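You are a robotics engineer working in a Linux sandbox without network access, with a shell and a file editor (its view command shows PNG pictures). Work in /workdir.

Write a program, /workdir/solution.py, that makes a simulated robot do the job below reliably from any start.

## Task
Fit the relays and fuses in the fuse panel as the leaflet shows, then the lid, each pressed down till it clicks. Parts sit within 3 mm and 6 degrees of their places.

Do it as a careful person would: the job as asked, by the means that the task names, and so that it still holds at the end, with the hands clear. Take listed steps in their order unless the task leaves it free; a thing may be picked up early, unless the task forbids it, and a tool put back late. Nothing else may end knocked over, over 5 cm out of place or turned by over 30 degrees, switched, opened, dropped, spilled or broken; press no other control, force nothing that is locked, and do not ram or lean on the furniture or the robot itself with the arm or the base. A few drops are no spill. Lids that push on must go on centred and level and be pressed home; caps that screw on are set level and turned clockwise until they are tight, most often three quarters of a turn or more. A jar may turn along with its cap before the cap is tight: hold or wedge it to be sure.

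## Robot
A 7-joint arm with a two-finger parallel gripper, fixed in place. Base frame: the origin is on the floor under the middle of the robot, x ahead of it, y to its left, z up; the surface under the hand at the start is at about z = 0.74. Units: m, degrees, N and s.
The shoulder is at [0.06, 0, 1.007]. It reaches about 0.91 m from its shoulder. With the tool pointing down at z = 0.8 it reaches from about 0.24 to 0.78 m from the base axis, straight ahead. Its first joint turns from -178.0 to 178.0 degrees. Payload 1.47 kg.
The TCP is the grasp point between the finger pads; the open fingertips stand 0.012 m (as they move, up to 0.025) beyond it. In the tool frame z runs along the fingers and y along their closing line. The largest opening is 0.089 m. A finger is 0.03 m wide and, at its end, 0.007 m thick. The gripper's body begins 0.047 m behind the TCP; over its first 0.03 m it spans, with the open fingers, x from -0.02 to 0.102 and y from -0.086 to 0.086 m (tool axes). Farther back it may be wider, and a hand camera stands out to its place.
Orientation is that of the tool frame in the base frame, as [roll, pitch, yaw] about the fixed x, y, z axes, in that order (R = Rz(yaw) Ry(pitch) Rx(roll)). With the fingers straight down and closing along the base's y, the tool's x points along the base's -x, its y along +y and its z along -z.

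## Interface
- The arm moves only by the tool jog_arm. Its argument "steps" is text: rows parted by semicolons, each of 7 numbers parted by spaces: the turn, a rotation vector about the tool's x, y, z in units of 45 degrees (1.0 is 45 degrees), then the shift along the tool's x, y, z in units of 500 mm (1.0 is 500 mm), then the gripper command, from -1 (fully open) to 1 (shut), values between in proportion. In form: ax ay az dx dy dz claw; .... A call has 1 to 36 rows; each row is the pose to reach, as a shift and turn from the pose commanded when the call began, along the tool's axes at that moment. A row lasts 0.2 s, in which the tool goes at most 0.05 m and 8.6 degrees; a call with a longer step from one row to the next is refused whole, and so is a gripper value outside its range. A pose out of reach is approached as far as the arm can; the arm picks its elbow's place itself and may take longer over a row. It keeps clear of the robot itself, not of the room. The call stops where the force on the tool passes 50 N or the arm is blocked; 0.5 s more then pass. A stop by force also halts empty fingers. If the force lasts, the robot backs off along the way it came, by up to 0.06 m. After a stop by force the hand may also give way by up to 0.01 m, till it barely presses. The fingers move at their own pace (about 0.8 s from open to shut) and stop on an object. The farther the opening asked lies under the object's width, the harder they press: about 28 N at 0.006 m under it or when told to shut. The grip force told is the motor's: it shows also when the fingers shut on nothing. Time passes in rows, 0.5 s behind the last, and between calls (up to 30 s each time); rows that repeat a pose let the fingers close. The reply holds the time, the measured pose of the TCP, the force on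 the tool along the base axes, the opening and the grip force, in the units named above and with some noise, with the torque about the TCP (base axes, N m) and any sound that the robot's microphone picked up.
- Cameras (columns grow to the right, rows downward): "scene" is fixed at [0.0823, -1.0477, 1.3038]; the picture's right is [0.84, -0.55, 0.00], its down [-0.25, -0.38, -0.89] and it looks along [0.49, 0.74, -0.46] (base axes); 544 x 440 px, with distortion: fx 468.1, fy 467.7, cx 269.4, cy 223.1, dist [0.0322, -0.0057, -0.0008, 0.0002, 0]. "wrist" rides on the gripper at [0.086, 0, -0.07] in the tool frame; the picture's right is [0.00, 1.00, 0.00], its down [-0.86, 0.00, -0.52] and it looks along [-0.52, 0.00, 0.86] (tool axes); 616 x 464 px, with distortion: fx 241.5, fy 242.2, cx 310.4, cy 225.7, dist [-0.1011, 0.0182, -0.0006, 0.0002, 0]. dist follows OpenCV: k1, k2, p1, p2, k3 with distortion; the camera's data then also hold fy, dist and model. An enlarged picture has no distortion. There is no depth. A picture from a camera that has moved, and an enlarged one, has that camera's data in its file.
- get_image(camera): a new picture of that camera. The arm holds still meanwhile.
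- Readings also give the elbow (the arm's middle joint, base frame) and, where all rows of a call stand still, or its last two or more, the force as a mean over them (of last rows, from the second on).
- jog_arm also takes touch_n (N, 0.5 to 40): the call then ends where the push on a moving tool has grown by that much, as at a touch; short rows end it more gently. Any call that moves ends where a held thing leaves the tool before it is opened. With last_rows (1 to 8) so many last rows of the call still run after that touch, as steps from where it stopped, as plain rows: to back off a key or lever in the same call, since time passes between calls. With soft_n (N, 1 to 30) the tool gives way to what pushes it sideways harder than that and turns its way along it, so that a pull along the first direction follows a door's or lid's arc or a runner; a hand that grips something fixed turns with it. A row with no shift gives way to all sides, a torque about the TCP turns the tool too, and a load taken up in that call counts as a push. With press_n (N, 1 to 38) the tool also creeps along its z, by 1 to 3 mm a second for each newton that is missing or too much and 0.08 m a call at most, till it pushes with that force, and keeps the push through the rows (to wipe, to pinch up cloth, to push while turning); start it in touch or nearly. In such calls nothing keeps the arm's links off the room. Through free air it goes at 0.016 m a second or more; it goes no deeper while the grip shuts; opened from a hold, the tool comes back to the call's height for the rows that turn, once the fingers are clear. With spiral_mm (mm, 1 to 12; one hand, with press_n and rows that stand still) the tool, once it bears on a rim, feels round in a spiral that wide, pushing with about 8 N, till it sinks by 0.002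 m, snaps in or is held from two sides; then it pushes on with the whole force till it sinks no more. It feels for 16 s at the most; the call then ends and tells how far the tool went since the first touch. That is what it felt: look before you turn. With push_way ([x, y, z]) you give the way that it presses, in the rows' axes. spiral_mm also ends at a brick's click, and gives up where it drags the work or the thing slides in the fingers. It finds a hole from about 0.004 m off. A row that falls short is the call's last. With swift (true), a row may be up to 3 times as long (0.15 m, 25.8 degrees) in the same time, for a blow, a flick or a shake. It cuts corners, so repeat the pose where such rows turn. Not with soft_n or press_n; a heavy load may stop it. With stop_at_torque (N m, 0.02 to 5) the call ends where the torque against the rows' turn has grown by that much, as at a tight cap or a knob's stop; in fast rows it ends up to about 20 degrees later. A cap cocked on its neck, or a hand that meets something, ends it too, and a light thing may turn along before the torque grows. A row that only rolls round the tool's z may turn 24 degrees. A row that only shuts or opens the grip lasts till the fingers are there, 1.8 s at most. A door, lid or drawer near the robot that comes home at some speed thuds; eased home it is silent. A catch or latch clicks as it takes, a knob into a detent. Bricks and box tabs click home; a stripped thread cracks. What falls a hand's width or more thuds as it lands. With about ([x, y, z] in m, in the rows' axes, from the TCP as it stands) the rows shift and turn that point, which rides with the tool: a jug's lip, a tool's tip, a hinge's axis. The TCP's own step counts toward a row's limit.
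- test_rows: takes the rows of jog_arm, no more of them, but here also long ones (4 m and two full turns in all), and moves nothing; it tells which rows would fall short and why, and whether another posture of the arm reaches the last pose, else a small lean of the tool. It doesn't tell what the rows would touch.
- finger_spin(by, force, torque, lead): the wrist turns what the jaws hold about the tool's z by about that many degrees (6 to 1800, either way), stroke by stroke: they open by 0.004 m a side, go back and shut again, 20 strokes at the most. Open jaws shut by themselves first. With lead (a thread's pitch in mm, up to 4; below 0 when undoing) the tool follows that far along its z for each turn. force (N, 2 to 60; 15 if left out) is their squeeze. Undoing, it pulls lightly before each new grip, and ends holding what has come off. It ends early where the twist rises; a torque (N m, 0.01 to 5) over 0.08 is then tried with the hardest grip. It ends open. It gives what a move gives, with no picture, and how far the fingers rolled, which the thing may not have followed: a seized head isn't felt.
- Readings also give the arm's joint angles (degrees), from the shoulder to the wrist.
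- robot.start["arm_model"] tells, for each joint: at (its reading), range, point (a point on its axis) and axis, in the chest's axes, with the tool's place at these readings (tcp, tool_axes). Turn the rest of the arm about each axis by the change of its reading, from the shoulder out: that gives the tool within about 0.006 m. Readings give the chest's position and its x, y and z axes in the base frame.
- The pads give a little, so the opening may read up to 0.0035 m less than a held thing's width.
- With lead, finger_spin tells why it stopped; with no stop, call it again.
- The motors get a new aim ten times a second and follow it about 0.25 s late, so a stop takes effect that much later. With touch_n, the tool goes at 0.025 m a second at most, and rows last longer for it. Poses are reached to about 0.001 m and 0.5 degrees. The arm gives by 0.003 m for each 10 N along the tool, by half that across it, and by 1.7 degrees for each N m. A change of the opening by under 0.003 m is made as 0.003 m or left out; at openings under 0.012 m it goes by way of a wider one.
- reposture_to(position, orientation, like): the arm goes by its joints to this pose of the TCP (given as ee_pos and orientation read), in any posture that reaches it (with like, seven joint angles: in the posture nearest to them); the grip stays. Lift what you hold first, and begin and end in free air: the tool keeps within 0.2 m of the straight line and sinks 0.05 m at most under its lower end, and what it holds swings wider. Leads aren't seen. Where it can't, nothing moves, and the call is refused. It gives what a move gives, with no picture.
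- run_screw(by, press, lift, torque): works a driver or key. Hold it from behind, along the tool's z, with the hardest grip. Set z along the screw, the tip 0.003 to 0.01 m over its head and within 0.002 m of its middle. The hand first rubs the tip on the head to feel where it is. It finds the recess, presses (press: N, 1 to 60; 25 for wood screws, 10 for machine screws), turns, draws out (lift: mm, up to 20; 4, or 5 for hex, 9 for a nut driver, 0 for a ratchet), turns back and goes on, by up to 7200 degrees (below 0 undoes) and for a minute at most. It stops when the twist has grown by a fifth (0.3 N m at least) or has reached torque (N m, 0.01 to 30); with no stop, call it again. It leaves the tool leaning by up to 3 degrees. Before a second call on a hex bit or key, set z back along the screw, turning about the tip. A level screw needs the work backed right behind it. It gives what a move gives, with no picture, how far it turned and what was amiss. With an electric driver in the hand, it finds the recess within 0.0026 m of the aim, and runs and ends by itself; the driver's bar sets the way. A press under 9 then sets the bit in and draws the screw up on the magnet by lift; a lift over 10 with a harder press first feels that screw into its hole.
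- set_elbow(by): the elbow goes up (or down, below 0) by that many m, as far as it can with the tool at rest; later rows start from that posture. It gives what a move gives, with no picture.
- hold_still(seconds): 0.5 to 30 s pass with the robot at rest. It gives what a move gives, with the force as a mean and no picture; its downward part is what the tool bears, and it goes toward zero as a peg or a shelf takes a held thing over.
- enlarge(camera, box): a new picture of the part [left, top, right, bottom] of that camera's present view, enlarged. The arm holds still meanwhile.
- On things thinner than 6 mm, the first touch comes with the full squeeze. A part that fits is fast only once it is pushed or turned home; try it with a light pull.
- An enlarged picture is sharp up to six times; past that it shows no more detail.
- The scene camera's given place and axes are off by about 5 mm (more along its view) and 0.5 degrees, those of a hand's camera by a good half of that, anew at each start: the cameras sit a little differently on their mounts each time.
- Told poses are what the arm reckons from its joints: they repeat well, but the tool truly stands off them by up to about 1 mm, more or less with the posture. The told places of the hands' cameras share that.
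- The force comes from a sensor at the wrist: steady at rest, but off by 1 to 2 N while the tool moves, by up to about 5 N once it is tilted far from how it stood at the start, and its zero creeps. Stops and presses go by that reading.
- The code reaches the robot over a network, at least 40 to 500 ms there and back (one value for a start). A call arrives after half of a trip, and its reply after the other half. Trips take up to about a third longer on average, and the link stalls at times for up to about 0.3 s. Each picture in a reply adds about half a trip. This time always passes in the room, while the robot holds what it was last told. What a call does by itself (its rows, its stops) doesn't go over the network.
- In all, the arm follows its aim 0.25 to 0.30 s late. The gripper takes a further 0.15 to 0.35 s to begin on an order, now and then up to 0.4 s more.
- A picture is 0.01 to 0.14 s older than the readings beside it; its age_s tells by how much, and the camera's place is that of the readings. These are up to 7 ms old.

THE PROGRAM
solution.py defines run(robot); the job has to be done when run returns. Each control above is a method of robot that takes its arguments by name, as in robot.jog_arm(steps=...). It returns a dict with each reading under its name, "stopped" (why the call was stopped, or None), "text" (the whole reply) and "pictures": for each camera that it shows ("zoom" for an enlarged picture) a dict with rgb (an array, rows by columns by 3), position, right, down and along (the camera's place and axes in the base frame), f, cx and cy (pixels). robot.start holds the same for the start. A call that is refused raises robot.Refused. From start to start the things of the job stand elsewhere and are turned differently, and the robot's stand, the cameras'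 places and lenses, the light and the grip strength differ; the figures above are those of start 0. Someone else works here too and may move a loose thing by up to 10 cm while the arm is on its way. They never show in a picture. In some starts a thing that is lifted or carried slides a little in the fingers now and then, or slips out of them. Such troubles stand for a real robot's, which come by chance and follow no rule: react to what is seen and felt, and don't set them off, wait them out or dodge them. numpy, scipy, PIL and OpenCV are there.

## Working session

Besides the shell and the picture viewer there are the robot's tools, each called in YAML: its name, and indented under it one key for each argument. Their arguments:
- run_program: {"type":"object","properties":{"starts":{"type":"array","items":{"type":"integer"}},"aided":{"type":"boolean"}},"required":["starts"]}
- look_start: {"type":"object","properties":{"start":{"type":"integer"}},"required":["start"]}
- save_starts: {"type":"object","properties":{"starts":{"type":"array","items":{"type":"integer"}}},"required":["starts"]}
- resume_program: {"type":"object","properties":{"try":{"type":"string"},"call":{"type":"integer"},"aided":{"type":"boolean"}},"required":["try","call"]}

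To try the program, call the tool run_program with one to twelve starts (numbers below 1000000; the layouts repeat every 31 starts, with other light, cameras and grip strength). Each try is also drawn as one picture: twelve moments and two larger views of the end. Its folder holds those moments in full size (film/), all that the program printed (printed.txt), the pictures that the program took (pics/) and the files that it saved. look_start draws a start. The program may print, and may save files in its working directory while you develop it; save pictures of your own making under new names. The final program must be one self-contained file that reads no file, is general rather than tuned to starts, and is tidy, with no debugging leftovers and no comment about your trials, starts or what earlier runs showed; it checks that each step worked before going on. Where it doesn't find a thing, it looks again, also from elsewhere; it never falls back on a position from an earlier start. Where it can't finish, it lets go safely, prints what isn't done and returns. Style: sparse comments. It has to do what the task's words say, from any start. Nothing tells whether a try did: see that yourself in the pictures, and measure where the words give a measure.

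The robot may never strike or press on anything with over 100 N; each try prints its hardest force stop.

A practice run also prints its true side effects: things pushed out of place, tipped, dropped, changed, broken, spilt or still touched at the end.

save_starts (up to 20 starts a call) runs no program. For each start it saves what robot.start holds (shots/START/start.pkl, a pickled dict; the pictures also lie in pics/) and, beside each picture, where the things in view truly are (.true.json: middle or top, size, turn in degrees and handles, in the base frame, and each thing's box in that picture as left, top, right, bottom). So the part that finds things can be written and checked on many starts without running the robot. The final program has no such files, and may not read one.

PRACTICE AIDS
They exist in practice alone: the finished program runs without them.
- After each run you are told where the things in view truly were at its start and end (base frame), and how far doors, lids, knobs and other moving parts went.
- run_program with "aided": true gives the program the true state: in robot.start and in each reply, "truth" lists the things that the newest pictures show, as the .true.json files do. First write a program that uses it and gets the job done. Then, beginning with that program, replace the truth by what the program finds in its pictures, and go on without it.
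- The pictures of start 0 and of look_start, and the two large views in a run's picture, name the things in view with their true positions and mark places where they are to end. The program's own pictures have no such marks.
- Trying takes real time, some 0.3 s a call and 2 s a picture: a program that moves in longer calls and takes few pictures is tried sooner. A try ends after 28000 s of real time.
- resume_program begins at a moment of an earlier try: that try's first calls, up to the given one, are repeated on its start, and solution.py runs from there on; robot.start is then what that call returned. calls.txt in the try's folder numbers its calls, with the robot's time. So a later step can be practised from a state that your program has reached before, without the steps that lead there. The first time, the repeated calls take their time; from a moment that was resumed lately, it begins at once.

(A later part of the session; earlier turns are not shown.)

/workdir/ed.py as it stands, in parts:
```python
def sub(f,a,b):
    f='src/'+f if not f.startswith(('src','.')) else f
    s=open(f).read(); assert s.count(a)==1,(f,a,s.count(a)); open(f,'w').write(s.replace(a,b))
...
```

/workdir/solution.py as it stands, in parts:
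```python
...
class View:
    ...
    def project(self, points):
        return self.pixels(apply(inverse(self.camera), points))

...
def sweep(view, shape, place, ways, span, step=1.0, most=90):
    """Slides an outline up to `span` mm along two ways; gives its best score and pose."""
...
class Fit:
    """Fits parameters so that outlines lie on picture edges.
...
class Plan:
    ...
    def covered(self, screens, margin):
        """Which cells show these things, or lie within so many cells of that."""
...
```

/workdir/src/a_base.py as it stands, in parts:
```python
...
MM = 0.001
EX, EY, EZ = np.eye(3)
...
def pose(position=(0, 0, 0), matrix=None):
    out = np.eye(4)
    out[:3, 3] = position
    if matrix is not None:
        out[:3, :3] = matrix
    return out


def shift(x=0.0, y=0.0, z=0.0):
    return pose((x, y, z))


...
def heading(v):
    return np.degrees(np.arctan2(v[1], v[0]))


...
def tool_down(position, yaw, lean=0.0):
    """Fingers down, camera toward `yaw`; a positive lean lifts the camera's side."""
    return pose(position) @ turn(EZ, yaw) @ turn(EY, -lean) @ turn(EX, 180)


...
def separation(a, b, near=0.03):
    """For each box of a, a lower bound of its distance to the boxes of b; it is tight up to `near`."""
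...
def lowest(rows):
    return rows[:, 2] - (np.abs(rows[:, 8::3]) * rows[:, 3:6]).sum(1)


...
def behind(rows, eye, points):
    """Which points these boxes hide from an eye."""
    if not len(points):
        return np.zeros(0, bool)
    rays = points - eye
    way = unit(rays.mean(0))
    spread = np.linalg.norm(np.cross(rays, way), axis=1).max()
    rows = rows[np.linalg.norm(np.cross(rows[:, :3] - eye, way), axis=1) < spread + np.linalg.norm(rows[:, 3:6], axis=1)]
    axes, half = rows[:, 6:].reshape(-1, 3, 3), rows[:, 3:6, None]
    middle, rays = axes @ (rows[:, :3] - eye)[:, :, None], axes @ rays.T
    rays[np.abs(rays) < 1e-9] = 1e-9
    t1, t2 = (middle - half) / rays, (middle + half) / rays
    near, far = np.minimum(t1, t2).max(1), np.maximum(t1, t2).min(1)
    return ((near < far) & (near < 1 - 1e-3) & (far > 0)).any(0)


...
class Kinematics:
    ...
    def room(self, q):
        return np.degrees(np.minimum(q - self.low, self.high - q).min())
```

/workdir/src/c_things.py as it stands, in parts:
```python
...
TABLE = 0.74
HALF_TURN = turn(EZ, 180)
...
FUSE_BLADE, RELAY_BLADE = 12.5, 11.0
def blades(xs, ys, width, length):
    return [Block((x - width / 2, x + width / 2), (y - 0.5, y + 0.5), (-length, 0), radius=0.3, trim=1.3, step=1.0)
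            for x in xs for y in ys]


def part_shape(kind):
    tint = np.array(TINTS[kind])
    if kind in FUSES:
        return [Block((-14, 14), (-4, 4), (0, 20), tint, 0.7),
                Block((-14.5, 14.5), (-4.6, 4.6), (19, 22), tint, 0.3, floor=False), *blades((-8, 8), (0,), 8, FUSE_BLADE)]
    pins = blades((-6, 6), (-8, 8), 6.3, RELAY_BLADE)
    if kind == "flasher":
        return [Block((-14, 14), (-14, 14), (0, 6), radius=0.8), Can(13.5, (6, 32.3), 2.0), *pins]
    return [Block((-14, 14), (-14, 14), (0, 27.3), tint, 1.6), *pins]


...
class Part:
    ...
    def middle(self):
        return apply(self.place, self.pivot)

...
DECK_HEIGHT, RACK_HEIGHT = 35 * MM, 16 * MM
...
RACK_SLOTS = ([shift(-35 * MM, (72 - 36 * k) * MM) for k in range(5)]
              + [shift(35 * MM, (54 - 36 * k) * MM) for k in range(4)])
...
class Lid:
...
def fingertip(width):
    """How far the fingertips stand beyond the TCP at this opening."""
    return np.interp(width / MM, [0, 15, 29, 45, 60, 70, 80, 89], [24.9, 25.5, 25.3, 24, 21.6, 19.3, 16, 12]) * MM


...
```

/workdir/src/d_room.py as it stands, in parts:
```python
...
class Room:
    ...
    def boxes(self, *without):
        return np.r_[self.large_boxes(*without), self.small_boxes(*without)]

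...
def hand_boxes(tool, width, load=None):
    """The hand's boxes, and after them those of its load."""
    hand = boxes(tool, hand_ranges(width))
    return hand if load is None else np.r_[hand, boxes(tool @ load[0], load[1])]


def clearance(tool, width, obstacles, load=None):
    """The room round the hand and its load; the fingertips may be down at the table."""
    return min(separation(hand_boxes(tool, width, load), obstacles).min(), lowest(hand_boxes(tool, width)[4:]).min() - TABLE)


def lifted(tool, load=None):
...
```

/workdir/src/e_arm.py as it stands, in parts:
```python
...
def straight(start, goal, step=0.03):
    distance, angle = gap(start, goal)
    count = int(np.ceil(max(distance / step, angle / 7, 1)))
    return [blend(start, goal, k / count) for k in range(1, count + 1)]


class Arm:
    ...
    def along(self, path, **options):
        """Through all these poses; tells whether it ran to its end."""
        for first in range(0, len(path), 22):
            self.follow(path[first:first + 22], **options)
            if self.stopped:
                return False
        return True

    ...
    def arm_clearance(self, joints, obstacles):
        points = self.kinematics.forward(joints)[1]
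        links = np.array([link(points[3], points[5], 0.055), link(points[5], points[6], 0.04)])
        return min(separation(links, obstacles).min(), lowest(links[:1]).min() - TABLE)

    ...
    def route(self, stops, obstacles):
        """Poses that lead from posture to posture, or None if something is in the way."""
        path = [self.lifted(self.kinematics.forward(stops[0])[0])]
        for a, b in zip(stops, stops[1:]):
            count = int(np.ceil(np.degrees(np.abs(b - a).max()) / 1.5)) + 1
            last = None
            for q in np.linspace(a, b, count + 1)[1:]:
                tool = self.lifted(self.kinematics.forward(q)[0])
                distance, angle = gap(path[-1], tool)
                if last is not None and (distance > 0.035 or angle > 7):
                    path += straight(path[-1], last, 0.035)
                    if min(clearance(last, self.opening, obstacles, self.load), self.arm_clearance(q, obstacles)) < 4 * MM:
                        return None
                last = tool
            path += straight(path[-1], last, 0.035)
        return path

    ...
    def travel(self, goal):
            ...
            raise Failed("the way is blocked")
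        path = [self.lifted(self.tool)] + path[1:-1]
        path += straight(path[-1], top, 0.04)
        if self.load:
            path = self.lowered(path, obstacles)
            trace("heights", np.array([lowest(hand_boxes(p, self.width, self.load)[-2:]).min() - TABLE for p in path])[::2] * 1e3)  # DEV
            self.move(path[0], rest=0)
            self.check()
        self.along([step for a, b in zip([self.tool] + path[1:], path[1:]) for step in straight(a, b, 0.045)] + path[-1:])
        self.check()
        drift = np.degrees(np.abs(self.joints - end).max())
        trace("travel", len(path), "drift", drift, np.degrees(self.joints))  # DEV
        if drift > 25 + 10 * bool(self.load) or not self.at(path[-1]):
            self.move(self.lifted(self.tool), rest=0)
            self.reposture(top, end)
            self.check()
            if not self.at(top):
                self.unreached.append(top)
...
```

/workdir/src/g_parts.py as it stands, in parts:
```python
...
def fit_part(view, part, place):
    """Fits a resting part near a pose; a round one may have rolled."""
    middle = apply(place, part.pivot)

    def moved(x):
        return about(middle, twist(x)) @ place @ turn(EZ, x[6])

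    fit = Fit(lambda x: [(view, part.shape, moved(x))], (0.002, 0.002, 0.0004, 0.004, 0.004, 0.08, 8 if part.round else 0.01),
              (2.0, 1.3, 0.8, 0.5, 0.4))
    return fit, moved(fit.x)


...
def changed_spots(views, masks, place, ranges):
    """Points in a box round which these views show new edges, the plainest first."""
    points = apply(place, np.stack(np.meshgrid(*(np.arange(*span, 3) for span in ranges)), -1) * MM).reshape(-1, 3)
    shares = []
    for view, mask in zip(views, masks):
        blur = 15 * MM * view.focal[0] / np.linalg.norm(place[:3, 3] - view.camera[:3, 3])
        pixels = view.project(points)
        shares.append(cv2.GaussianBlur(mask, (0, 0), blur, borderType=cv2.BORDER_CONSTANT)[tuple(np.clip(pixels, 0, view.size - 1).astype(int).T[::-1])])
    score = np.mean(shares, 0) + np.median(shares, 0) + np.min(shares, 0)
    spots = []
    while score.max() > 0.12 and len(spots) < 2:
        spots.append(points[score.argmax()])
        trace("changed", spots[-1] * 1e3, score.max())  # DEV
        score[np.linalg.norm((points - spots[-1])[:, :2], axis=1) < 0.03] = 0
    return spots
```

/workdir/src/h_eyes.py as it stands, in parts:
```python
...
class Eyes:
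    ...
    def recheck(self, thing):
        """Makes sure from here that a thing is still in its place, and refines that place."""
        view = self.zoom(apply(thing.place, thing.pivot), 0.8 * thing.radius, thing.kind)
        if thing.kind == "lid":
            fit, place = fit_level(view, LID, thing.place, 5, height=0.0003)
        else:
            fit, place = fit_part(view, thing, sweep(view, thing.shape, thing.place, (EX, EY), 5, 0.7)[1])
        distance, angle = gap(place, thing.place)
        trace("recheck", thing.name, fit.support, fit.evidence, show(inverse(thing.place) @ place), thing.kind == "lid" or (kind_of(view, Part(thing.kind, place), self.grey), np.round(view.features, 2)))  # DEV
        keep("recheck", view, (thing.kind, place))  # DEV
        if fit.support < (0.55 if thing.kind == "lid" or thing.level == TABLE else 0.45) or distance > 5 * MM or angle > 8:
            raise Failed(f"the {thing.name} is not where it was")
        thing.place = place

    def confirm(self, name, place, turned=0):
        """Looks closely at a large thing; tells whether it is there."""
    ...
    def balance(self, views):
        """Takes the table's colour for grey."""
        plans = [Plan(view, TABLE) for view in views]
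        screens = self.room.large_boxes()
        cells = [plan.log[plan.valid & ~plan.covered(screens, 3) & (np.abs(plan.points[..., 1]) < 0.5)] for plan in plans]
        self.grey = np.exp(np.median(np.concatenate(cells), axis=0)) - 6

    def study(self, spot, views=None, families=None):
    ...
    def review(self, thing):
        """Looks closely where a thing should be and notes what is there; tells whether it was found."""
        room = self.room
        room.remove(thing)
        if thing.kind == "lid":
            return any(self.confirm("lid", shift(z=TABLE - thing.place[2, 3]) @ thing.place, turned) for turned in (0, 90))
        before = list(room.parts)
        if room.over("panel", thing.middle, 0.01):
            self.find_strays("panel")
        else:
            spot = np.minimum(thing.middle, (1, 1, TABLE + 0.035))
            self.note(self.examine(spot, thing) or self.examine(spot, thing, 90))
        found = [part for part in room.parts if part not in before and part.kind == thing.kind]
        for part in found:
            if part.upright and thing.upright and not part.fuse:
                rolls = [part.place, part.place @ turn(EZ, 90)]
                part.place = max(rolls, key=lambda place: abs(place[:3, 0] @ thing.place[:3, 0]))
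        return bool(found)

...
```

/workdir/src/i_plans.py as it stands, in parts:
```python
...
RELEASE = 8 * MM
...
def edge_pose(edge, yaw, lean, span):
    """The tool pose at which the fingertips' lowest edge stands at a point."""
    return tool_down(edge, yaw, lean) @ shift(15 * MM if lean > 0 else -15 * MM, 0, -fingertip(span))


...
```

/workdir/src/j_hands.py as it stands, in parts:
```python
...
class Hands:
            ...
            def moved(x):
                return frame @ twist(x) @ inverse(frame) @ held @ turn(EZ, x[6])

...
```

```bash
cd /workdir && sed -n 1700,2290p solution.py
```

```text
def any_grips(part):
    """All grips by which a part may be carried, as (cost, grip)."""
    corners = apply(part.place, part.corners)
    tall = (part.top - part.level) / MM
    ups = np.arange(0, max(tall - 4, 1), max(3, tall / 4.5))
    found = []
    for axis, span in enumerate((*2 * part.half, part.height + part.blade)):
        if abs(part.place[2, axis]) > 0.72:
            continue
        for side, askew in itertools.product((90, -90), (0, 12, -12, 24, -24, 36, -36)):
            yaw = heading(part.place[:3, axis]) + side + askew
            ahead, across = turn(EZ, yaw)[:3, :2].T
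            extent = corners @ across
            widest = np.ptp(extent)
            middle = part.middle + across * ((extent.max() + extent.min()) / 2 - part.middle @ across)
            for lean, along, (extra, aside), up in itertools.product(
                    (0, 15, 30, 45, 57, -20, -40), (0, 5, -5, 10, -10), ((14, 0), (7, 0), (12, 3), (12, -3)), ups):
                if part.fuse and (axis == 2 and (lean or up or along) or abs(lean) > 20 and abs(along) > 5):
                    continue
                spot = np.r_[(middle + MM * (along * ahead + aside * across))[:2], part.level + up * MM]
                cost = 0.25 * abs(askew) + 0.04 * abs(lean) + 0.3 * (abs(along) + abs(aside)) + 0.2 * (14 - extra)
                cost += 12 * (up / tall) ** 2 + 2 * (axis == 2) + 10 * abs(part.place[2, axis])
                cost += 0.005 * abs(wrap(yaw - heading(spot))) + 2 * (part.fuse and up > 0)
                found.append((cost, Grip(centred_pose(spot, yaw, lean, span), span, widest + extra * MM, widest)))
    return found


def lid_grips(place):
    found = []
    for lean, quarter in itertools.product(range(0, 61, 6), range(4)):
        span = (60 if quarter % 2 == 0 else 14) * MM
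        yaw = heading(place[:3, 0]) + 90 * quarter
        tool = centred_pose(apply(place, (0, 0, 60 * MM)), yaw, lean, span)
        found.append((0.1 * lean + 2 * (span > 0.03), Grip(tool, span, span + 20 * MM)))
    return found


class Planner:
    """Chooses grips and places that the arm reaches without touching anything else."""

    def __init__(self, arm, room):
        self.arm, self.room = arm, room

    def reaches(self, tool, obstacles, load=None, spare=7):
        top = self.arm.posture(lifted(tool, load), obstacles, spare)
        low = None if top is None else self.arm.kinematics.solve(tool, top)
        return (low is not None and self.arm.kinematics.room(low) > spare
                and self.arm.arm_clearance(low, obstacles) > 5 * MM)

    def choose(self, grips, thing, least=1.0 * MM, then=lambda grip: True):
        """The cheapest grip that has room, is in reach and leads on; or None."""
        obstacles = self.room.boxes(thing, thing.kind)
        queue = [(cost, k, False) for k, (cost, _) in enumerate(grips)]
        heapq.heapify(queue)
        verdicts = {}
        while queue:
            cost, k, measured = heapq.heappop(queue)
            grip = grips[k][1]
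            key = grip.tool[:3, :3].round(3).tobytes()
            if not verdicts.get(key, True):
                continue
            if not measured:
                free = min(clearance(grip.tool, width, obstacles) for width in (grip.opening, grip.span))
                if free >= least:
                    heapq.heappush(queue, (cost + 2 * max(5 - free / MM, 0), k, True))
            elif self.reaches(grip.tool, obstacles) and then(grip):
                return grip
            else:
                verdicts[key] = False
        return None

    def free_spots(self, part):
        """Places before the panel with room round them, well away from the table's edge; the best first."""
        obstacles = self.room.boxes(part)
        ticks = np.array(list(itertools.product(np.arange(-0.27, -0.1, 0.02), np.arange(-0.5, 0.51, 0.025), [-DECK_HEIGHT])))
        spots = apply(self.room.things["panel"], ticks)
        probes = np.c_[spots, np.tile(np.r_[MM, MM, 0.03, np.eye(3).ravel()], (len(spots), 1))]
        free = separation(probes, obstacles, 0.1)
        radius = np.linalg.norm(spots[:, :2], axis=1)
        cost = 0.3 * np.abs(radius - 0.5) + 0.08 * np.linalg.norm(spots - part.place[:3, 3], axis=1)
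        cost += 0.4 * np.maximum(-0.15 - ticks[:, 0], 0) + 0.4 * np.maximum(np.abs(ticks[:, 1]) - 0.4, 0) - np.minimum(free, 0.07)
        chosen = []
        for k in np.argsort(cost):
            if free[k] > 0.035 and all(np.linalg.norm(spots[k] - other) > 0.045 for other in chosen):
                chosen.append(spots[k])
        return chosen[:16]

    def place_for(self, part, held, width, places, grips, support=None):
        """The first of these poses at which a held part can be let go and taken again by one of `grips`."""
        obstacles = self.room.boxes(part, support)
        others = self.room.small_boxes(part)
        for free, spare in ((8 * MM, 15), (3 * MM, 7)):
            for place in places:
                tool = place @ inverse(held)
                if (min(clearance(tool, width + RELEASE, obstacles), separation(boxes(place, part.ranges), others).min()) > free
                        and self.reaches(tool, obstacles, (held, part.ranges), spare)
                        and self.choose(grips(Part(part.kind, place)), part, free)):
                    return place
        return None

    def stand(self, part, held, width):
        """Where to stand a held part: a fuse in a slot of its rack, a relay on its blades."""
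        if part.fuse:
            rack = self.room.things["fuse rack"]
            places = [rack @ RACK_SLOTS[k] @ half for k in (2, 1, 3, 6, 7, 0, 4, 5, 8) for half in (np.eye(4), HALF_TURN)]
            places.sort(key=lambda place: (place @ inverse(held))[1, 2] < 0)
            return self.place_for(part, held, width, places, top_grips, "fuse rack")
        pointing = heading(held[2, :3])
        places = [shift(*spot[:2], TABLE + part.blade) @ turn(EZ, heading(spot) + swing - pointing)
                  for spot in self.free_spots(part) for swing in (75, -75, 100, -100, 50, -50)]
        return self.place_for(part, held, width, places, top_grips)

    def berth(self, part, held, width):
        """Where to lay a held part so that it can be stood up afterwards."""
        rolls = []
        for roll in range(0, 360, 10 if part.round else 90):
            tool = part.laid((0, 0), 0, roll) @ inverse(held)
            if abs(tool[2, 1]) < 0.4 and tool[2, 2] < -0.45 and tool[2, 0] > -0.75:
                rolls.append((tool[2, 2], roll))
        if not rolls:
            return None
        places = [part.laid(spot, heading(spot) + swing, min(rolls)[1])
                  for spot in self.free_spots(part) for swing in (45, -45, 80, -80, 0, 110, -110)]
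        return self.place_for(part, held, width, places, tilted_grips)

    def socket(self, socket, thing, held, width):
        """The way round in which a held thing goes into a socket of the panel, or None."""
        obstacles = self.room.boxes(thing.kind)
        options = []
        for place in (self.room.things["panel"] @ socket @ half for half in (np.eye(4), HALF_TURN)):
            tool = place @ shift(z=thing.seat) @ inverse(held)
            if clearance(tool, width + RELEASE, obstacles) > 0 and self.reaches(tool, obstacles, (held, thing.ranges)):
                before = apply(tool, (0.03, 0, 0))[:2]
                hidden = any(np.linalg.norm(part.place[:2, 3] - before) < 0.015 for part in self.room.seated)
                options.append((self.arm.strain(lifted(tool, (held, thing.ranges))) + 3 * hidden, place))
        return min(options, key=lambda option: option[0])[1] if options else None

    def anywhere(self, thing, held, width):
        """A free place for a thing however it is held, or None."""
        obstacles, load = self.room.boxes(thing), (held, thing.ranges)
        poise = self.arm.tool @ held if thing.kind == "lid" else tool_down((0, 0, 0), 0) @ held
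        for spot, swing in itertools.product(self.free_spots(thing), range(0, 360, 45)):
            place = shift(*spot[:2]) @ turn(EZ, swing) @ shift(*-poise[:3, 3]) @ poise
            place = shift(z=TABLE - lowest(hand_boxes(place @ inverse(held), width, load)).min()) @ place
            tool = place @ inverse(held)
            if clearance(tool, width + RELEASE, obstacles, load) > 8 * MM and self.reaches(tool, obstacles, load):
                return place
        return None

    def drag_for(self, part):
        """Where to put the shut fingers on a part, and the way to draw it into the open; or None."""
        obstacles = self.room.boxes(part)
        drags = []
        for bearing in range(0, 360, 15):
            least = None
            for length in np.arange(0, 0.121, 0.005):
                way = length * turn(EZ, bearing)[:3, 0]
                free = separation(boxes(shift(z=2 * MM) @ pose(way) @ part.place, part.ranges), obstacles, 0.06).min()
                least = min(free, 2 * MM) - MM if least is None else least
                if free < least:
                    break
                if length > 0.014:
                    radius = np.linalg.norm((part.middle + way)[:2])
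                    drags.append((0.15 * length + 0.5 * max(abs(radius - 0.52) - 0.15, 0) - min(free, 0.04), way))
        spots = [np.r_[part.middle[:2] + np.array(offset) * MM, part.top] for offset in ((0, 0), (6, 0), (-6, 0), (0, 6), (0, -6))]
        tools = [edge_pose(spot, heading(spot) + swing, lean, 0) if lean else tool_down(spot + fingertip(0) * EZ, heading(spot) + swing)
                 for lean in (0, 20, -20, 40, 57) for spot in spots for swing in sorted(range(-180, 180, 15), key=abs)]
        tools = [tool for tool in tools if clearance(tool, 0, obstacles) > 2 * MM]
        tools = list(itertools.islice((tool for tool in tools if self.reaches(tool, obstacles)), 30))
        for _, way in sorted(drags, key=lambda drag: drag[0])[:40]:
            for tool in tools:
                if (all(clearance(pose(share * way) @ tool, 0, obstacles) > 2 * MM for share in np.linspace(1, 0, 8, False))
                        and self.reaches(pose(way) @ tool, obstacles)):
                    return Grip(tool, 0, 0, way=way)
        return None

    def grip_for(self, part):
        """The grip for a thing's next move and what to do by it, one of ACTIONS; or None."""
        def has(target):
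            return lambda grip: target(part, inverse(grip.tool) @ part.place, grip.widest) is not None

        if part.kind == "lid":
            grip = self.choose(lid_grips(part.place), part, then=has(lambda *load: self.socket(np.eye(4), *load)))
            return grip and (grip, "seat")
        if part.upright and (grip := self.choose(top_grips(part), part)):
            return grip, "seat"
        if part.lying and (grip := self.choose(tilted_grips(part), part, 2 * MM, has(self.stand))):
            return grip, "stand"
        grips = any_grips(part)
        if grip := self.choose(grips, part, then=has(self.berth)):
            return grip, "lay"
        if grip := self.choose(grips, part, then=has(self.anywhere)):
            return grip, "move"
        grip = self.drag_for(part)
        return grip and (grip, "drag")


# ---------------------------------------------------------------- handling

PINCH = 8 * MM
HOVER = 3 * MM
SPIRALS = (2.5, 3.5, 4.5)


def clamped(thing, held):
    """A thing's pose in the tool frame once the pads have squared and centred it."""
    axis = held[:3, np.abs(held[1, :3]).argmax()]
    if thing.round and abs(held[1, 2]) < 0.6:
        axis = unit(held[:3, :2] @ held[1, :2])
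    pivot = apply(held, thing.pivot)
    square = np.cross(axis * np.sign(axis[1]), EY)
    square = unit(square) * np.arcsin(np.linalg.norm(square))
    return shift(y=-pivot[1]) @ about(pivot, pose(matrix=rotation(square))) @ held


class Hands:
    """The steps that take a thing, turn it, set it in and press it home."""

    def __init__(self, arm, room, eyes, planner):
        self.arm, self.room, self.eyes, self.planner = arm, room, eyes, planner
        self.thing = self.held = None

    def hold(self, thing, held):
        self.thing, self.held = thing, held
        self.arm.load = thing and (held, thing.ranges)

    def check_hold(self):
        if not self.arm.gripping:
            raise Failed(f"the {self.thing.name} has slipped out")

    def take(self, thing, grip):
        """Looks once more from just above the thing, grips it and lifts it a little."""
        arm = self.arm
        arm.opening = grip.opening
        arm.travel(arm.lifted(shift(z=40 * MM) @ grip.tool))
        before = thing.place
        self.eyes.recheck(thing)
        tool = thing.place @ inverse(before) @ grip.tool
        if grip.depth > thing.floor + MM:
            arm.descend(tool)
            arm.settle(tool)
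        else:
            arm.descend(shift(z=4 * MM) @ tool)
            arm.settle(shift(z=4 * MM) @ tool)
            growth = (fingertip(grip.span) - fingertip(grip.opening)) * -tool[2, 2]
            arm.feel((0, 0, -8 * MM - growth))
            arm.rise(growth + 0.5 * MM)
        arm.grip(grip.span - PINCH)
        if not (arm.gripping and grip.span - 3.5 * MM < arm.width < grip.widest + 2 * MM):
            self.let_go(grip.opening)
            raise Failed(f"the {thing.name} was not gripped")
        held = inverse(arm.tool) @ thing.place
        self.hold(thing, clamped(thing, held) if arm.width < grip.span + 2 * MM else held)
        self.room.remove(thing)
        self.lift()

    def lift(self):
        """Lifts the held thing a little; one that sticks is drawn out by a steady pull."""
        arm, clear = self.arm, self.arm.tool[2, 3] + 15 * MM
        if arm.feel((0, 0, 18 * MM), 14, 4 * MM):
            for pull in np.linspace(18, 32, 14):
                if arm.gripping and arm.tool[2, 3] < clear:
                    arm.bear(-pull, [arm.tool] * 25, soft_n=2)
            if arm.gripping and arm.tool[2, 3] < clear:
                arm.bear(-1, [arm.tool] * 16)
                self.release()
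                raise Failed("a part is stuck")
        self.check_hold()

    def drag(self, part, grip):
        """Draws a part into the open with the shut fingers on its top."""
        arm = self.arm
        arm.open()
        arm.travel(arm.lifted(shift(z=40 * MM) @ grip.tool))
        before = part.middle
        self.eyes.recheck(part)
        arm.grip(0)
        arm.descend(pose(part.middle - before + 8 * MM * EZ) @ grip.tool)
        if arm.feel((0, 0, -20 * MM)):
            arm.bear(4, [arm.tool] * 5 + straight(arm.tool, pose(grip.way) @ arm.tool, 4 * MM))
            part.place = pose(grip.way) @ part.place
        arm.move(arm.lifted(shift(z=20 * MM) @ arm.tool), 0.015, rest=0)

    def let_go(self, opening):
        self.arm.grip(min(opening, OPEN))
        self.hold(None, None)
        self.arm.move(self.arm.lifted(shift(z=20 * MM) @ self.arm.tool), 0.015, rest=0)

    def release(self):
        thing = self.thing
        thing.place = self.arm.tool @ self.held
        self.let_go(self.arm.width + RELEASE)
        self.room.add(thing)

    def sight(self):
        """The line of sight to the held thing, in the tool frame."""
        return unit(self.held[:3, 3] - (CAMERA @ self.arm.mount)[:3, 3])

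    def inspect(self):
        """A picture of the held thing, from which its pose in the fingers is found anew.

        A part's distance from the camera hardly shows, so that is left as it is.
        """
        arm, thing = self.arm, self.thing
        self.check_hold()
        view = self.eyes.zoom(apply(arm.tool @ self.held, (0, 0, 5 * MM)), thing.radius)
        tool = view.told @ inverse(CAMERA)
        across = np.cross(EY, self.sight())
        frame = pose(apply(self.held, thing.pivot), np.array([unit(across), EY, np.cross(unit(across), EY)]).T)
        spin = 3 if thing.round else 0.2

        def guess(angle):
            held = about(frame[:3, 3], turn(EY, angle)) @ self.held
            score, place = sweep(view, thing.shape, tool @ held, (tool[:3, :3] @ frame[:3, 0], 0.15 * tool[:3, 1]), 7, 0.7)
            return score, inverse(tool) @ place

        def refine(held, depth, tilt):
            def moved(x):
                return frame @ twist(x) @ inverse(frame) @ held @ turn(EZ, x[6])

            fit = Fit(lambda x: [(view, thing.shape, tool @ moved(x))], (0.001, 0.0003, depth, 0.005, tilt, 0.005, spin),
                      reaches=(1.2, 0.8, 0.6, 0.4, 0.4))
            return fit, moved(fit.x)

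        fit, held = refine(self.held, *((0.002, 0.02) if thing.kind == "lid" else (1e-6, 1e-5)))
        if fit.support < 0.8:
            guesses = [guess(0)] + sorted(map(guess, range(-24, 25, 3)), key=lambda found: -found[0])[:3]
            others = [refine(place, 0.002, 0.03) for _, place in guesses]
            gains = [other.evidence - fit.evidence - 0.7 * gap(place, held)[1] for other, place in others]
            other, place = others[np.argmax(gains)]
            if other.support > max(fit.support + 0.12, 0.6) and max(gains) > 3:
                fit, held = other, place
        if fit.support > 0.5:
            self.hold(thing, held)
        view.screen(boxes(tool @ self.held, thing.ranges))
        return view

    def carry(self, find_place):
        """Carries the held thing over the first place that the arm gets to; gives that place."""
        for _ in range(4):
            place = find_place(self.thing, self.held, self.arm.width)
            if place is None:
                break
            try:
                self.arm.travel(self.arm.lifted(place @ inverse(self.held)))
                return place
            except Failed:
                self.check_hold()
        raise Failed(f"there is no place for the {self.thing.name}")

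    def aim(self, place, offset, fixture=None):
        """Brings the held thing to an offset from a place, looking at both; gives the place as it is seen."""
        arm = self.arm
        for _ in range(4):
            view = self.inspect()
            seen = self.eyes.drift(view, fixture) @ place if fixture else place
            goal = seen @ shift(*offset) @ inverse(self.held)
            distance, angle = gap(arm.tool, goal)
            if clearance(goal, arm.width, self.room.boxes()) <= 0:
                raise Failed(f"the {self.thing.name} sits askew in the fingers")
            if distance > 6 * MM:
                if arm.tool[2, 3] < goal[2, 3] + 6 * MM:
                    arm.rise(12 * MM)
                arm.descend(goal)
            else:
                arm.settle(goal)
            if distance < 3 * MM and angle < 2:
                break
        return seen

    def offset(self, place):
        return (inverse(place) @ self.arm.tool @ self.held)[:3, 3]

    def astray(self, place):
        return np.linalg.norm(self.offset(place)[:2]) > 6 * MM

    def enter(self, place, fixture, rest, deep):
        """Lowers the held thing, which would `rest` at that height on top, and feels it in till it is `deep`.

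        Gives the place as it was seen.
        """
        arm, thing = self.arm, self.thing
        for width in SPIRALS:
            seen = self.aim(place, (0, 0, rest + HOVER), fixture)
            arm.clicked = False
            arm.feel((0, 0, thing.seat - rest - HOVER - 2 * MM))
            self.check_hold()
            touch = height = self.offset(seen)[2]
            while height > deep and not arm.clicked:
                arm.bear(4 if fixture == "fuse rack" else 9, [arm.tool] * 3, spiral_mm=width)
                self.check_hold()
                before, height = height, self.offset(seen)[2]
                if before - height < 1.5 * MM or self.astray(seen):
                    break
            sunk = height < deep or fixture == "panel" and touch - height > 2.5 * MM
            if arm.clicked or sunk and not self.astray(seen):
                return seen
            arm.rise(HOVER + max(rest - height, 0), 0.01)
        raise Misfit(f"the {thing.name} does not go in")

    def press_on(self, place, height):
        """Presses with the shut fingers on the top of a thing that stands at a place; gives the top's height."""
        arm = self.arm
        tools = [tool_down(apply(place, (0, 0, height + fingertip(0) + 12 * MM)), heading(place[:3, 1]) + half)
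                 for half in (0, 180)]
        tools.sort(key=lambda tool: gap(tool, arm.tool)[1])
        arm.opening = 0
        arm.travel(next((tool for tool in tools if self.planner.reaches(tool, self.room.boxes())), tools[0]))
        there = arm.feel((0, 0, -19 * MM))
        if there:
            arm.press((12, 18, 24, 28, 32, 35, 38, 45))
        top = arm.tool[2, 3] - fingertip(0) - place[2, 3]
        arm.rise(8 * MM, 4 * MM)
        arm.move(arm.lifted(arm.tool), 0.015, rest=0)
        if not there:
            raise Failed("there is nothing to press on")
        return top

    def lay(self):
        """Lays the held part where it can be stood up."""
        arm, part = self.arm, self.thing
        place = self.carry(self.planner.berth)
        arm.descend(shift(z=14 * MM) @ place @ inverse(self.held))
        arm.feel((0, 0, -20 * MM))
        self.check_hold()
        self.release()

    def stand(self):
        """Stands the held part up: a fuse in a slot of its rack, a relay on its blades."""
        arm, part = self.arm, self.thing
        place = self.carry(self.planner.stand)
        if part.fuse:
            place = self.enter(place, "fuse rack", part.blade, 7 * MM)
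        else:
            self.aim(place, (0, 0, HOVER))
            arm.feel((0, 0, -HOVER - 4 * MM))
            self.check_hold()
            place = shift(*(arm.tool @ self.held - place)[:2, 3]) @ place
        self.release()
        part.place = place

    def seat(self, socket):
        """Sets the held thing into its socket and presses it till it clicks."""
        arm, thing = self.arm, self.thing
        place = self.carry(lambda *load: self.planner.socket(socket, *load))
        if thing.kind == "lid":
            place = self.enter(place, None, 0, -11 * MM)
        else:
            place = self.enter(place, "panel", thing.blade, 4.5 * MM)
            arm.press((14, 19, 23, 26))
        place = place @ shift(z=thing.seat)
        height = self.offset(place)[2]
        self.release()
        for _ in range(2):
            if not arm.clicked or height > 1.5 * MM:
                height = self.press_on(place, thing.height) - thing.height
        thing.place = place
        if height > (1.5 * MM if arm.clicked else 0):
            thing.place = place @ shift(z=height + 1.5 * MM)
            self.room.remove(thing)
            self.room.add(thing)
            raise Proud(f"the {thing.name} did not click")

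    def put_down(self):
        """Sets whatever is held down on a free spot."""
        arm, thing = self.arm, self.thing
        for _ in range(6):
            if not arm.gripping:
                break
            try:
                place = self.carry(self.planner.anywhere)
                arm.descend(shift(z=20 * MM) @ place @ inverse(self.held))
                arm.feel((0, 0, -40 * MM))
                return self.release()
            except Failed:
                continue
        if arm.gripping:
            arm.feel((0, 0, TABLE - arm.tool[2, 3]), step=5 * MM)
        self.release()


# --------------------------------------------------------------------- job

class Job:
    def __init__(self, robot):
        self.room = Room()
        self.arm = Arm(robot, self.room)
        self.eyes = Eyes(self.arm, self.room)
        self.planner = Planner(self.arm, self.room)
        self.hands = Hands(self.arm, self.room, self.eyes, self.planner)
        self.todo = STEPS + [("lid", 0)]
        self.thing = None

    def plan(self, kind):
        """The next move toward seating a thing of this kind: the thing, the grip and the action."""
        room = self.room
        things = [Lid(room.things["lid"])] if kind in room.things else [part for part in room.parts if part.kind == kind]
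        if not things:
            raise Failed(f"no {name_of(kind)} is to be seen")
        things = [thing for thing in things if room.over("panel", thing.place[:3, 3], 0.01)] or things
        plans = [(thing, *plan) for thing in things if (plan := self.planner.grip_for(thing))]
        if not plans:
            raise Failed(f"the {name_of(kind)} cannot be gripped")
        return min(plans, key=lambda plan: ACTIONS.index(plan[2]))

    def advance(self, kind, index):
        """Makes one move; tells whether the thing is seated by it."""
        hands = self.hands
        self.thing = None
        self.thing, grip, action = self.plan(kind)
        if action == "drag":
            hands.drag(self.thing, grip)
        else:
            hands.take(self.thing, grip)
        if action == "seat":
            hands.seat(self.thing.sockets[index])
            self.room.remove(self.thing)
            self.room.seated.append(self.thing)
            return True
        if action == "stand":
            hands.stand()
            return False
        if action == "lay":
            hands.lay()
        elif action == "move":
            hands.put_down()
        if not self.eyes.review(self.thing):
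            self.eyes.search()
        return False

    def recover(self, trouble, thorough):
        """Frees the hand and finds out where things are now."""
        thing = self.thing
        if self.hands.thing:
            self.hands.put_down()
            if isinstance(trouble, Misfit) and thing.upright and thing.sockets is RELAY_SOCKETS:
                thing.place = thing.place @ turn(EZ, 90)
        if isinstance(trouble, Proud):
            return
        if thorough:
            self.arm.unreached.clear()
            self.eyes.search(afresh=True)
        elif thing is None or not self.eyes.review(thing):
            self.eyes.search()

    def fit(self, kind, index):
        """Seats one thing, through as many moves and mishaps as that takes."""
        self.arm.unreached.clear()
        troubles, trouble = [], None
        for _ in range(30):
            try:
                if trouble:
                    self.recover(trouble, troubles.count(str(trouble)) % 3 == 0)
                trouble = None
                if self.advance(kind, index):
                    return
            except (Failed, self.arm.robot.Refused) as mishap:
                trouble = mishap
                troubles.append(str(mishap))
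                if len(troubles) == 14 or troubles.count(str(mishap)) == 7:
                    raise
        raise Failed(f"the {name_of(kind)} does not come upright")

    def work(self):
        self.eyes.survey()
        while self.todo:
            self.fit(*self.todo[0])
            self.todo.pop(0)
            if len(self.todo) > 1:
                self.eyes.watch("panel")

    def withdraw(self):
        if self.hands.thing:
            self.hands.put_down()
        self.arm.move(shift(z=0.08) @ self.arm.lifted(self.arm.tool))


def run(robot):
    job = Job(robot)
    try:
        job.work()
    except (Failed, robot.Refused) as trouble:
        print(f"Stopped: {trouble}. Not fitted: {', '.join(name_of(kind) for kind, _ in job.todo)}.")
    job.withdraw()
```

```bash
cd /workdir && awk 'length>120{print FILENAME":"FNR": "length}' src/*.py; python3 -m pyflakes solution.py 2>&1 | head; grep -n "DARK" solution.py | head; cat ed.py; grep -c "# DEV" src/*.py
```

```text
src/a_base.py:131: 121
src/c_things.py:26: 123
src/d_room.py:75: 125
src/e_arm.py:150: 123
src/e_arm.py:196: 137
src/e_arm.py:199: 122
src/g_parts.py:70: 126
src/g_parts.py:141: 162
src/g_parts.py:195: 206
src/g_parts.py:196: 197
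src/g_parts.py:220: 153
src/h_eyes.py:90: 210
src/h_eyes.py:92: 123
src/h_eyes.py:167: 122
src/h_eyes.py:182: 137
src/h_eyes.py:207: 126
src/h_eyes.py:227: 123
src/h_eyes.py:252: 130
src/i_plans.py:128: 125
src/i_plans.py:134: 130
src/i_plans.py:148: 128
src/i_plans.py:158: 122
src/i_plans.py:218: 131
src/i_plans.py:219: 136
src/i_plans.py:225: 124
src/j_hands.py:121: 123
src/j_hands.py:128: 121
src/j_hands.py:142: 152
src/j_hands.py:143: 122
src/z_job.py:18: 121
src/z_job.py:33: 126
python3.13: No module named pyflakes
298:BRIGHT, DARK, EITHER = np.ones(3), -np.ones(3), np.zeros(3)
649:    return [Patch((x - length / 2, x + length / 2), (y + d - 1.33, y + d + 1.33), 0, DARK)
658:       Block((-7, 7), (-30, 30), (60, 74), DARK, 1.5)]
def sub(f,a,b):
    f='src/'+f if not f.startswith(('src','.')) else f
    s=open(f).read(); assert s.count(a)==1,(f,a,s.count(a)); open(f,'w').write(s.replace(a,b))
def between(f,a,b,new):
    f='src/'+f; s=open(f).read(); i=s.index(a); j=s.index(b,i) if b else len(s); open(f,'w').write(s[:i]+new+s[j:])
src/a_base.py:0
src/b_vision.py:0
src/c_things.py:0
src/d_room.py:0
src/e_arm.py:3
src/f_finding.py:1
src/g_parts.py:6
src/h_eyes.py:14
src/i_plans.py:0
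src/j_hands.py:13
src/z_job.py:6
```

```bash
cd /workdir && cat > e12.py <<'EOF'
from ed import *
sub('a_base.py','''    rows = rows[np.linalg.norm(np.cross(rows[:, :3] - eye, way), axis=1) < spread + np.linalg.norm(rows[:, 3:6], axis=1)]
''','''    aside = np.linalg.norm(np.cross(rows[:, :3] - eye, way), axis=1)
    rows = rows[aside < spread + np.linalg.norm(rows[:, 3:6], axis=1)]
''')
sub('c_things.py','''tint, 0.3, floor=False), *blades((-8, 8), (0,), 8, FUSE_BLADE)]''','''tint, 0.3, floor=False),
                *blades((-8, 8), (0,), 8, FUSE_BLADE)]''')
sub('d_room.py','''    return min(separation(hand_boxes(tool, width, load), obstacles).min(), lowest(hand_boxes(tool, width)[4:]).min() - TABLE)
''','''    return min(separation(hand_boxes(tool, width, load), obstacles).min(),
               lowest(hand_boxes(tool, width)[4:]).min() - TABLE)
''')
sub('e_arm.py','''                    if min(clearance(last, self.opening, obstacles, self.load), self.arm_clearance(q, obstacles)) < 4 * MM:
''','''                    free = clearance(last, self.opening, obstacles, self.load)
                    if min(free, self.arm_clearance(q, obstacles)) < 4 * MM:
''')
sub('e_arm.py','''        self.along([step for a, b in zip([self.tool] + path[1:], path[1:]) for step in straight(a, b, 0.045)] + path[-1:])
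''','''        legs = zip([self.tool] + path[1:], path[1:])
        self.along([step for a, b in legs for step in straight(a, b, 0.045)] + path[-1:])
''')
sub('g_parts.py','''    fit = Fit(lambda x: [(view, part.shape, moved(x))], (0.002, 0.002, 0.0004, 0.004, 0.004, 0.08, 8 if part.round else 0.01),
              (2.0, 1.3, 0.8, 0.5, 0.4))
''','''    spread = 0.002, 0.002, 0.0004, 0.004, 0.004, 0.08, 8 if part.round else 0.01
    fit = Fit(lambda x: [(view, part.shape, moved(x))], spread, (2.0, 1.3, 0.8, 0.5, 0.4))
''')
sub('g_parts.py','''        pixels = view.project(points)
        shares.append(cv2.GaussianBlur(mask, (0, 0), blur, borderType=cv2.BORDER_CONSTANT)[tuple(np.clip(pixels, 0, view.size - 1).astype(int).T[::-1])])
''','''        columns, rows = np.clip(view.project(points), 0, view.size - 1).astype(int).T
        shares.append(cv2.GaussianBlur(mask, (0, 0), blur, borderType=cv2.BORDER_CONSTANT)[rows, columns])
''')
sub('h_eyes.py','''        if fit.support < (0.55 if thing.kind == "lid" or thing.level == TABLE else 0.45) or distance > 5 * MM or angle > 8:
''','''        least = 0.55 if thing.kind == "lid" or thing.level == TABLE else 0.45
        if fit.support < least or distance > 5 * MM or angle > 8:
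''')
sub('h_eyes.py','''        cells = [plan.log[plan.valid & ~plan.covered(screens, 3) & (np.abs(plan.points[..., 1]) < 0.5)] for plan in plans]
''','''        cells = [plan.log[plan.valid & ~plan.covered(screens, 3) & (np.abs(plan.points[..., 1]) < 0.5)]
                 for plan in plans]
''')
sub('h_eyes.py','''            return any(self.confirm("lid", shift(z=TABLE - thing.place[2, 3]) @ thing.place, turned) for turned in (0, 90))
''','''            place = shift(z=TABLE - thing.place[2, 3]) @ thing.place
            return any(self.confirm("lid", place, turned) for turned in (0, 90))
''')
sub('i_plans.py','''        ticks = np.array(list(itertools.product(np.arange(-0.27, -0.1, 0.02), np.arange(-0.5, 0.51, 0.025), [-DECK_HEIGHT])))
''','''        ticks = np.array([(x, y, -DECK_HEIGHT)
                          for x in np.arange(-0.27, -0.1, 0.02) for y in np.arange(-0.5, 0.51, 0.025)])
''')
sub('i_plans.py','''        cost += 0.4 * np.maximum(-0.15 - ticks[:, 0], 0) + 0.4 * np.maximum(np.abs(ticks[:, 1]) - 0.4, 0) - np.minimum(free, 0.07)
''','''        cost += 0.4 * np.maximum(-0.15 - ticks[:, 0], 0) + 0.4 * np.maximum(np.abs(ticks[:, 1]) - 0.4, 0)
        cost -= np.minimum(free, 0.07)
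''')
sub('i_plans.py','''                if (min(clearance(tool, width + RELEASE, obstacles), separation(boxes(place, part.ranges), others).min()) > free
''','''                if (clearance(tool, width + RELEASE, obstacles) > free
                        and separation(boxes(place, part.ranges), others).min() > free
''')
sub('i_plans.py','''            places = [rack @ RACK_SLOTS[k] @ half for k in (2, 1, 3, 6, 7, 0, 4, 5, 8) for half in (np.eye(4), HALF_TURN)]
''','''            places = [rack @ RACK_SLOTS[k] @ half
                      for k in (2, 1, 3, 6, 7, 0, 4, 5, 8) for half in (np.eye(4), HALF_TURN)]
''')
sub('i_plans.py','''        spots = [np.r_[part.middle[:2] + np.array(offset) * MM, part.top] for offset in ((0, 0), (6, 0), (-6, 0), (0, 6), (0, -6))]
        tools = [edge_pose(spot, heading(spot) + swing, lean, 0) if lean else tool_down(spot + fingertip(0) * EZ, heading(spot) + swing)
''','''        spots = [np.r_[part.middle[:2] + np.array(offset) * MM, part.top]
                 for offset in ((0, 0), (6, 0), (-6, 0), (0, 6), (0, -6))]
        tools = [edge_pose(spot, heading(spot) + swing, lean, 0) if lean
                 else tool_down(spot + fingertip(0) * EZ, heading(spot) + swing)
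''')
sub('i_plans.py','''                if (all(clearance(pose(share * way) @ tool, 0, obstacles) > 2 * MM for share in np.linspace(1, 0, 8, False))
                        and self.reaches(pose(way) @ tool, obstacles)):
''','''                path = [pose(share * way) @ tool for share in np.linspace(1, 0, 8, False)]
                if all(clearance(step, 0, obstacles) > 2 * MM for step in path) and self.reaches(path[0], obstacles):
''')
sub('j_hands.py','''            score, place = sweep(view, thing.shape, tool @ held, (tool[:3, :3] @ frame[:3, 0], 0.15 * tool[:3, 1]), 7, 0.7)
''','''            ways = tool[:3, :3] @ frame[:3, 0], 0.15 * tool[:3, 1]
            score, place = sweep(view, thing.shape, tool @ held, ways, 7, 0.7)
''')
sub('j_hands.py','''            fit = Fit(lambda x: [(view, thing.shape, tool @ moved(x))], (0.001, 0.0003, depth, 0.005, tilt, 0.005, spin),
                      reaches=(1.2, 0.8, 0.6, 0.4, 0.4))
''','''            spread = 0.001, 0.0003, depth, 0.005, tilt, 0.005, spin
            fit = Fit(lambda x: [(view, thing.shape, tool @ moved(x))], spread, (1.2, 0.8, 0.6, 0.4, 0.4))
''')
sub('z_job.py','''        things = [Lid(room.things["lid"])] if kind in room.things else [part for part in room.parts if part.kind == kind]
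''','''        things = [part for part in room.parts if part.kind == kind]
        if kind in room.things:
            things = [Lid(room.things[kind])]
''')
EOF
python3 e12.py && python3 build.py final && python3 lint.py; awk 'length>120{print FILENAME":"FNR": "length}' solution.py; grep -n "open(\|print(\|pickle\|DEV\|truth\|import " solution.py; cp solution.py old/final_a.py
```

```text
undefined set()
attrs set()
unused []
2:import heapq
3:import itertools
5:import cv2
6:import numpy as np
7:from scipy.optimize import least_squares
8:from scipy.spatial.transform import Rotation
878:    def open(self):
1399:        arm.open()
1412:        arm.open()
1565:        self.arm.open()
1987:        arm.open()
2300:        print(f"Stopped: {trouble}. Not fitted: {', '.join(name_of(kind) for kind, _ in job.todo)}.")
```

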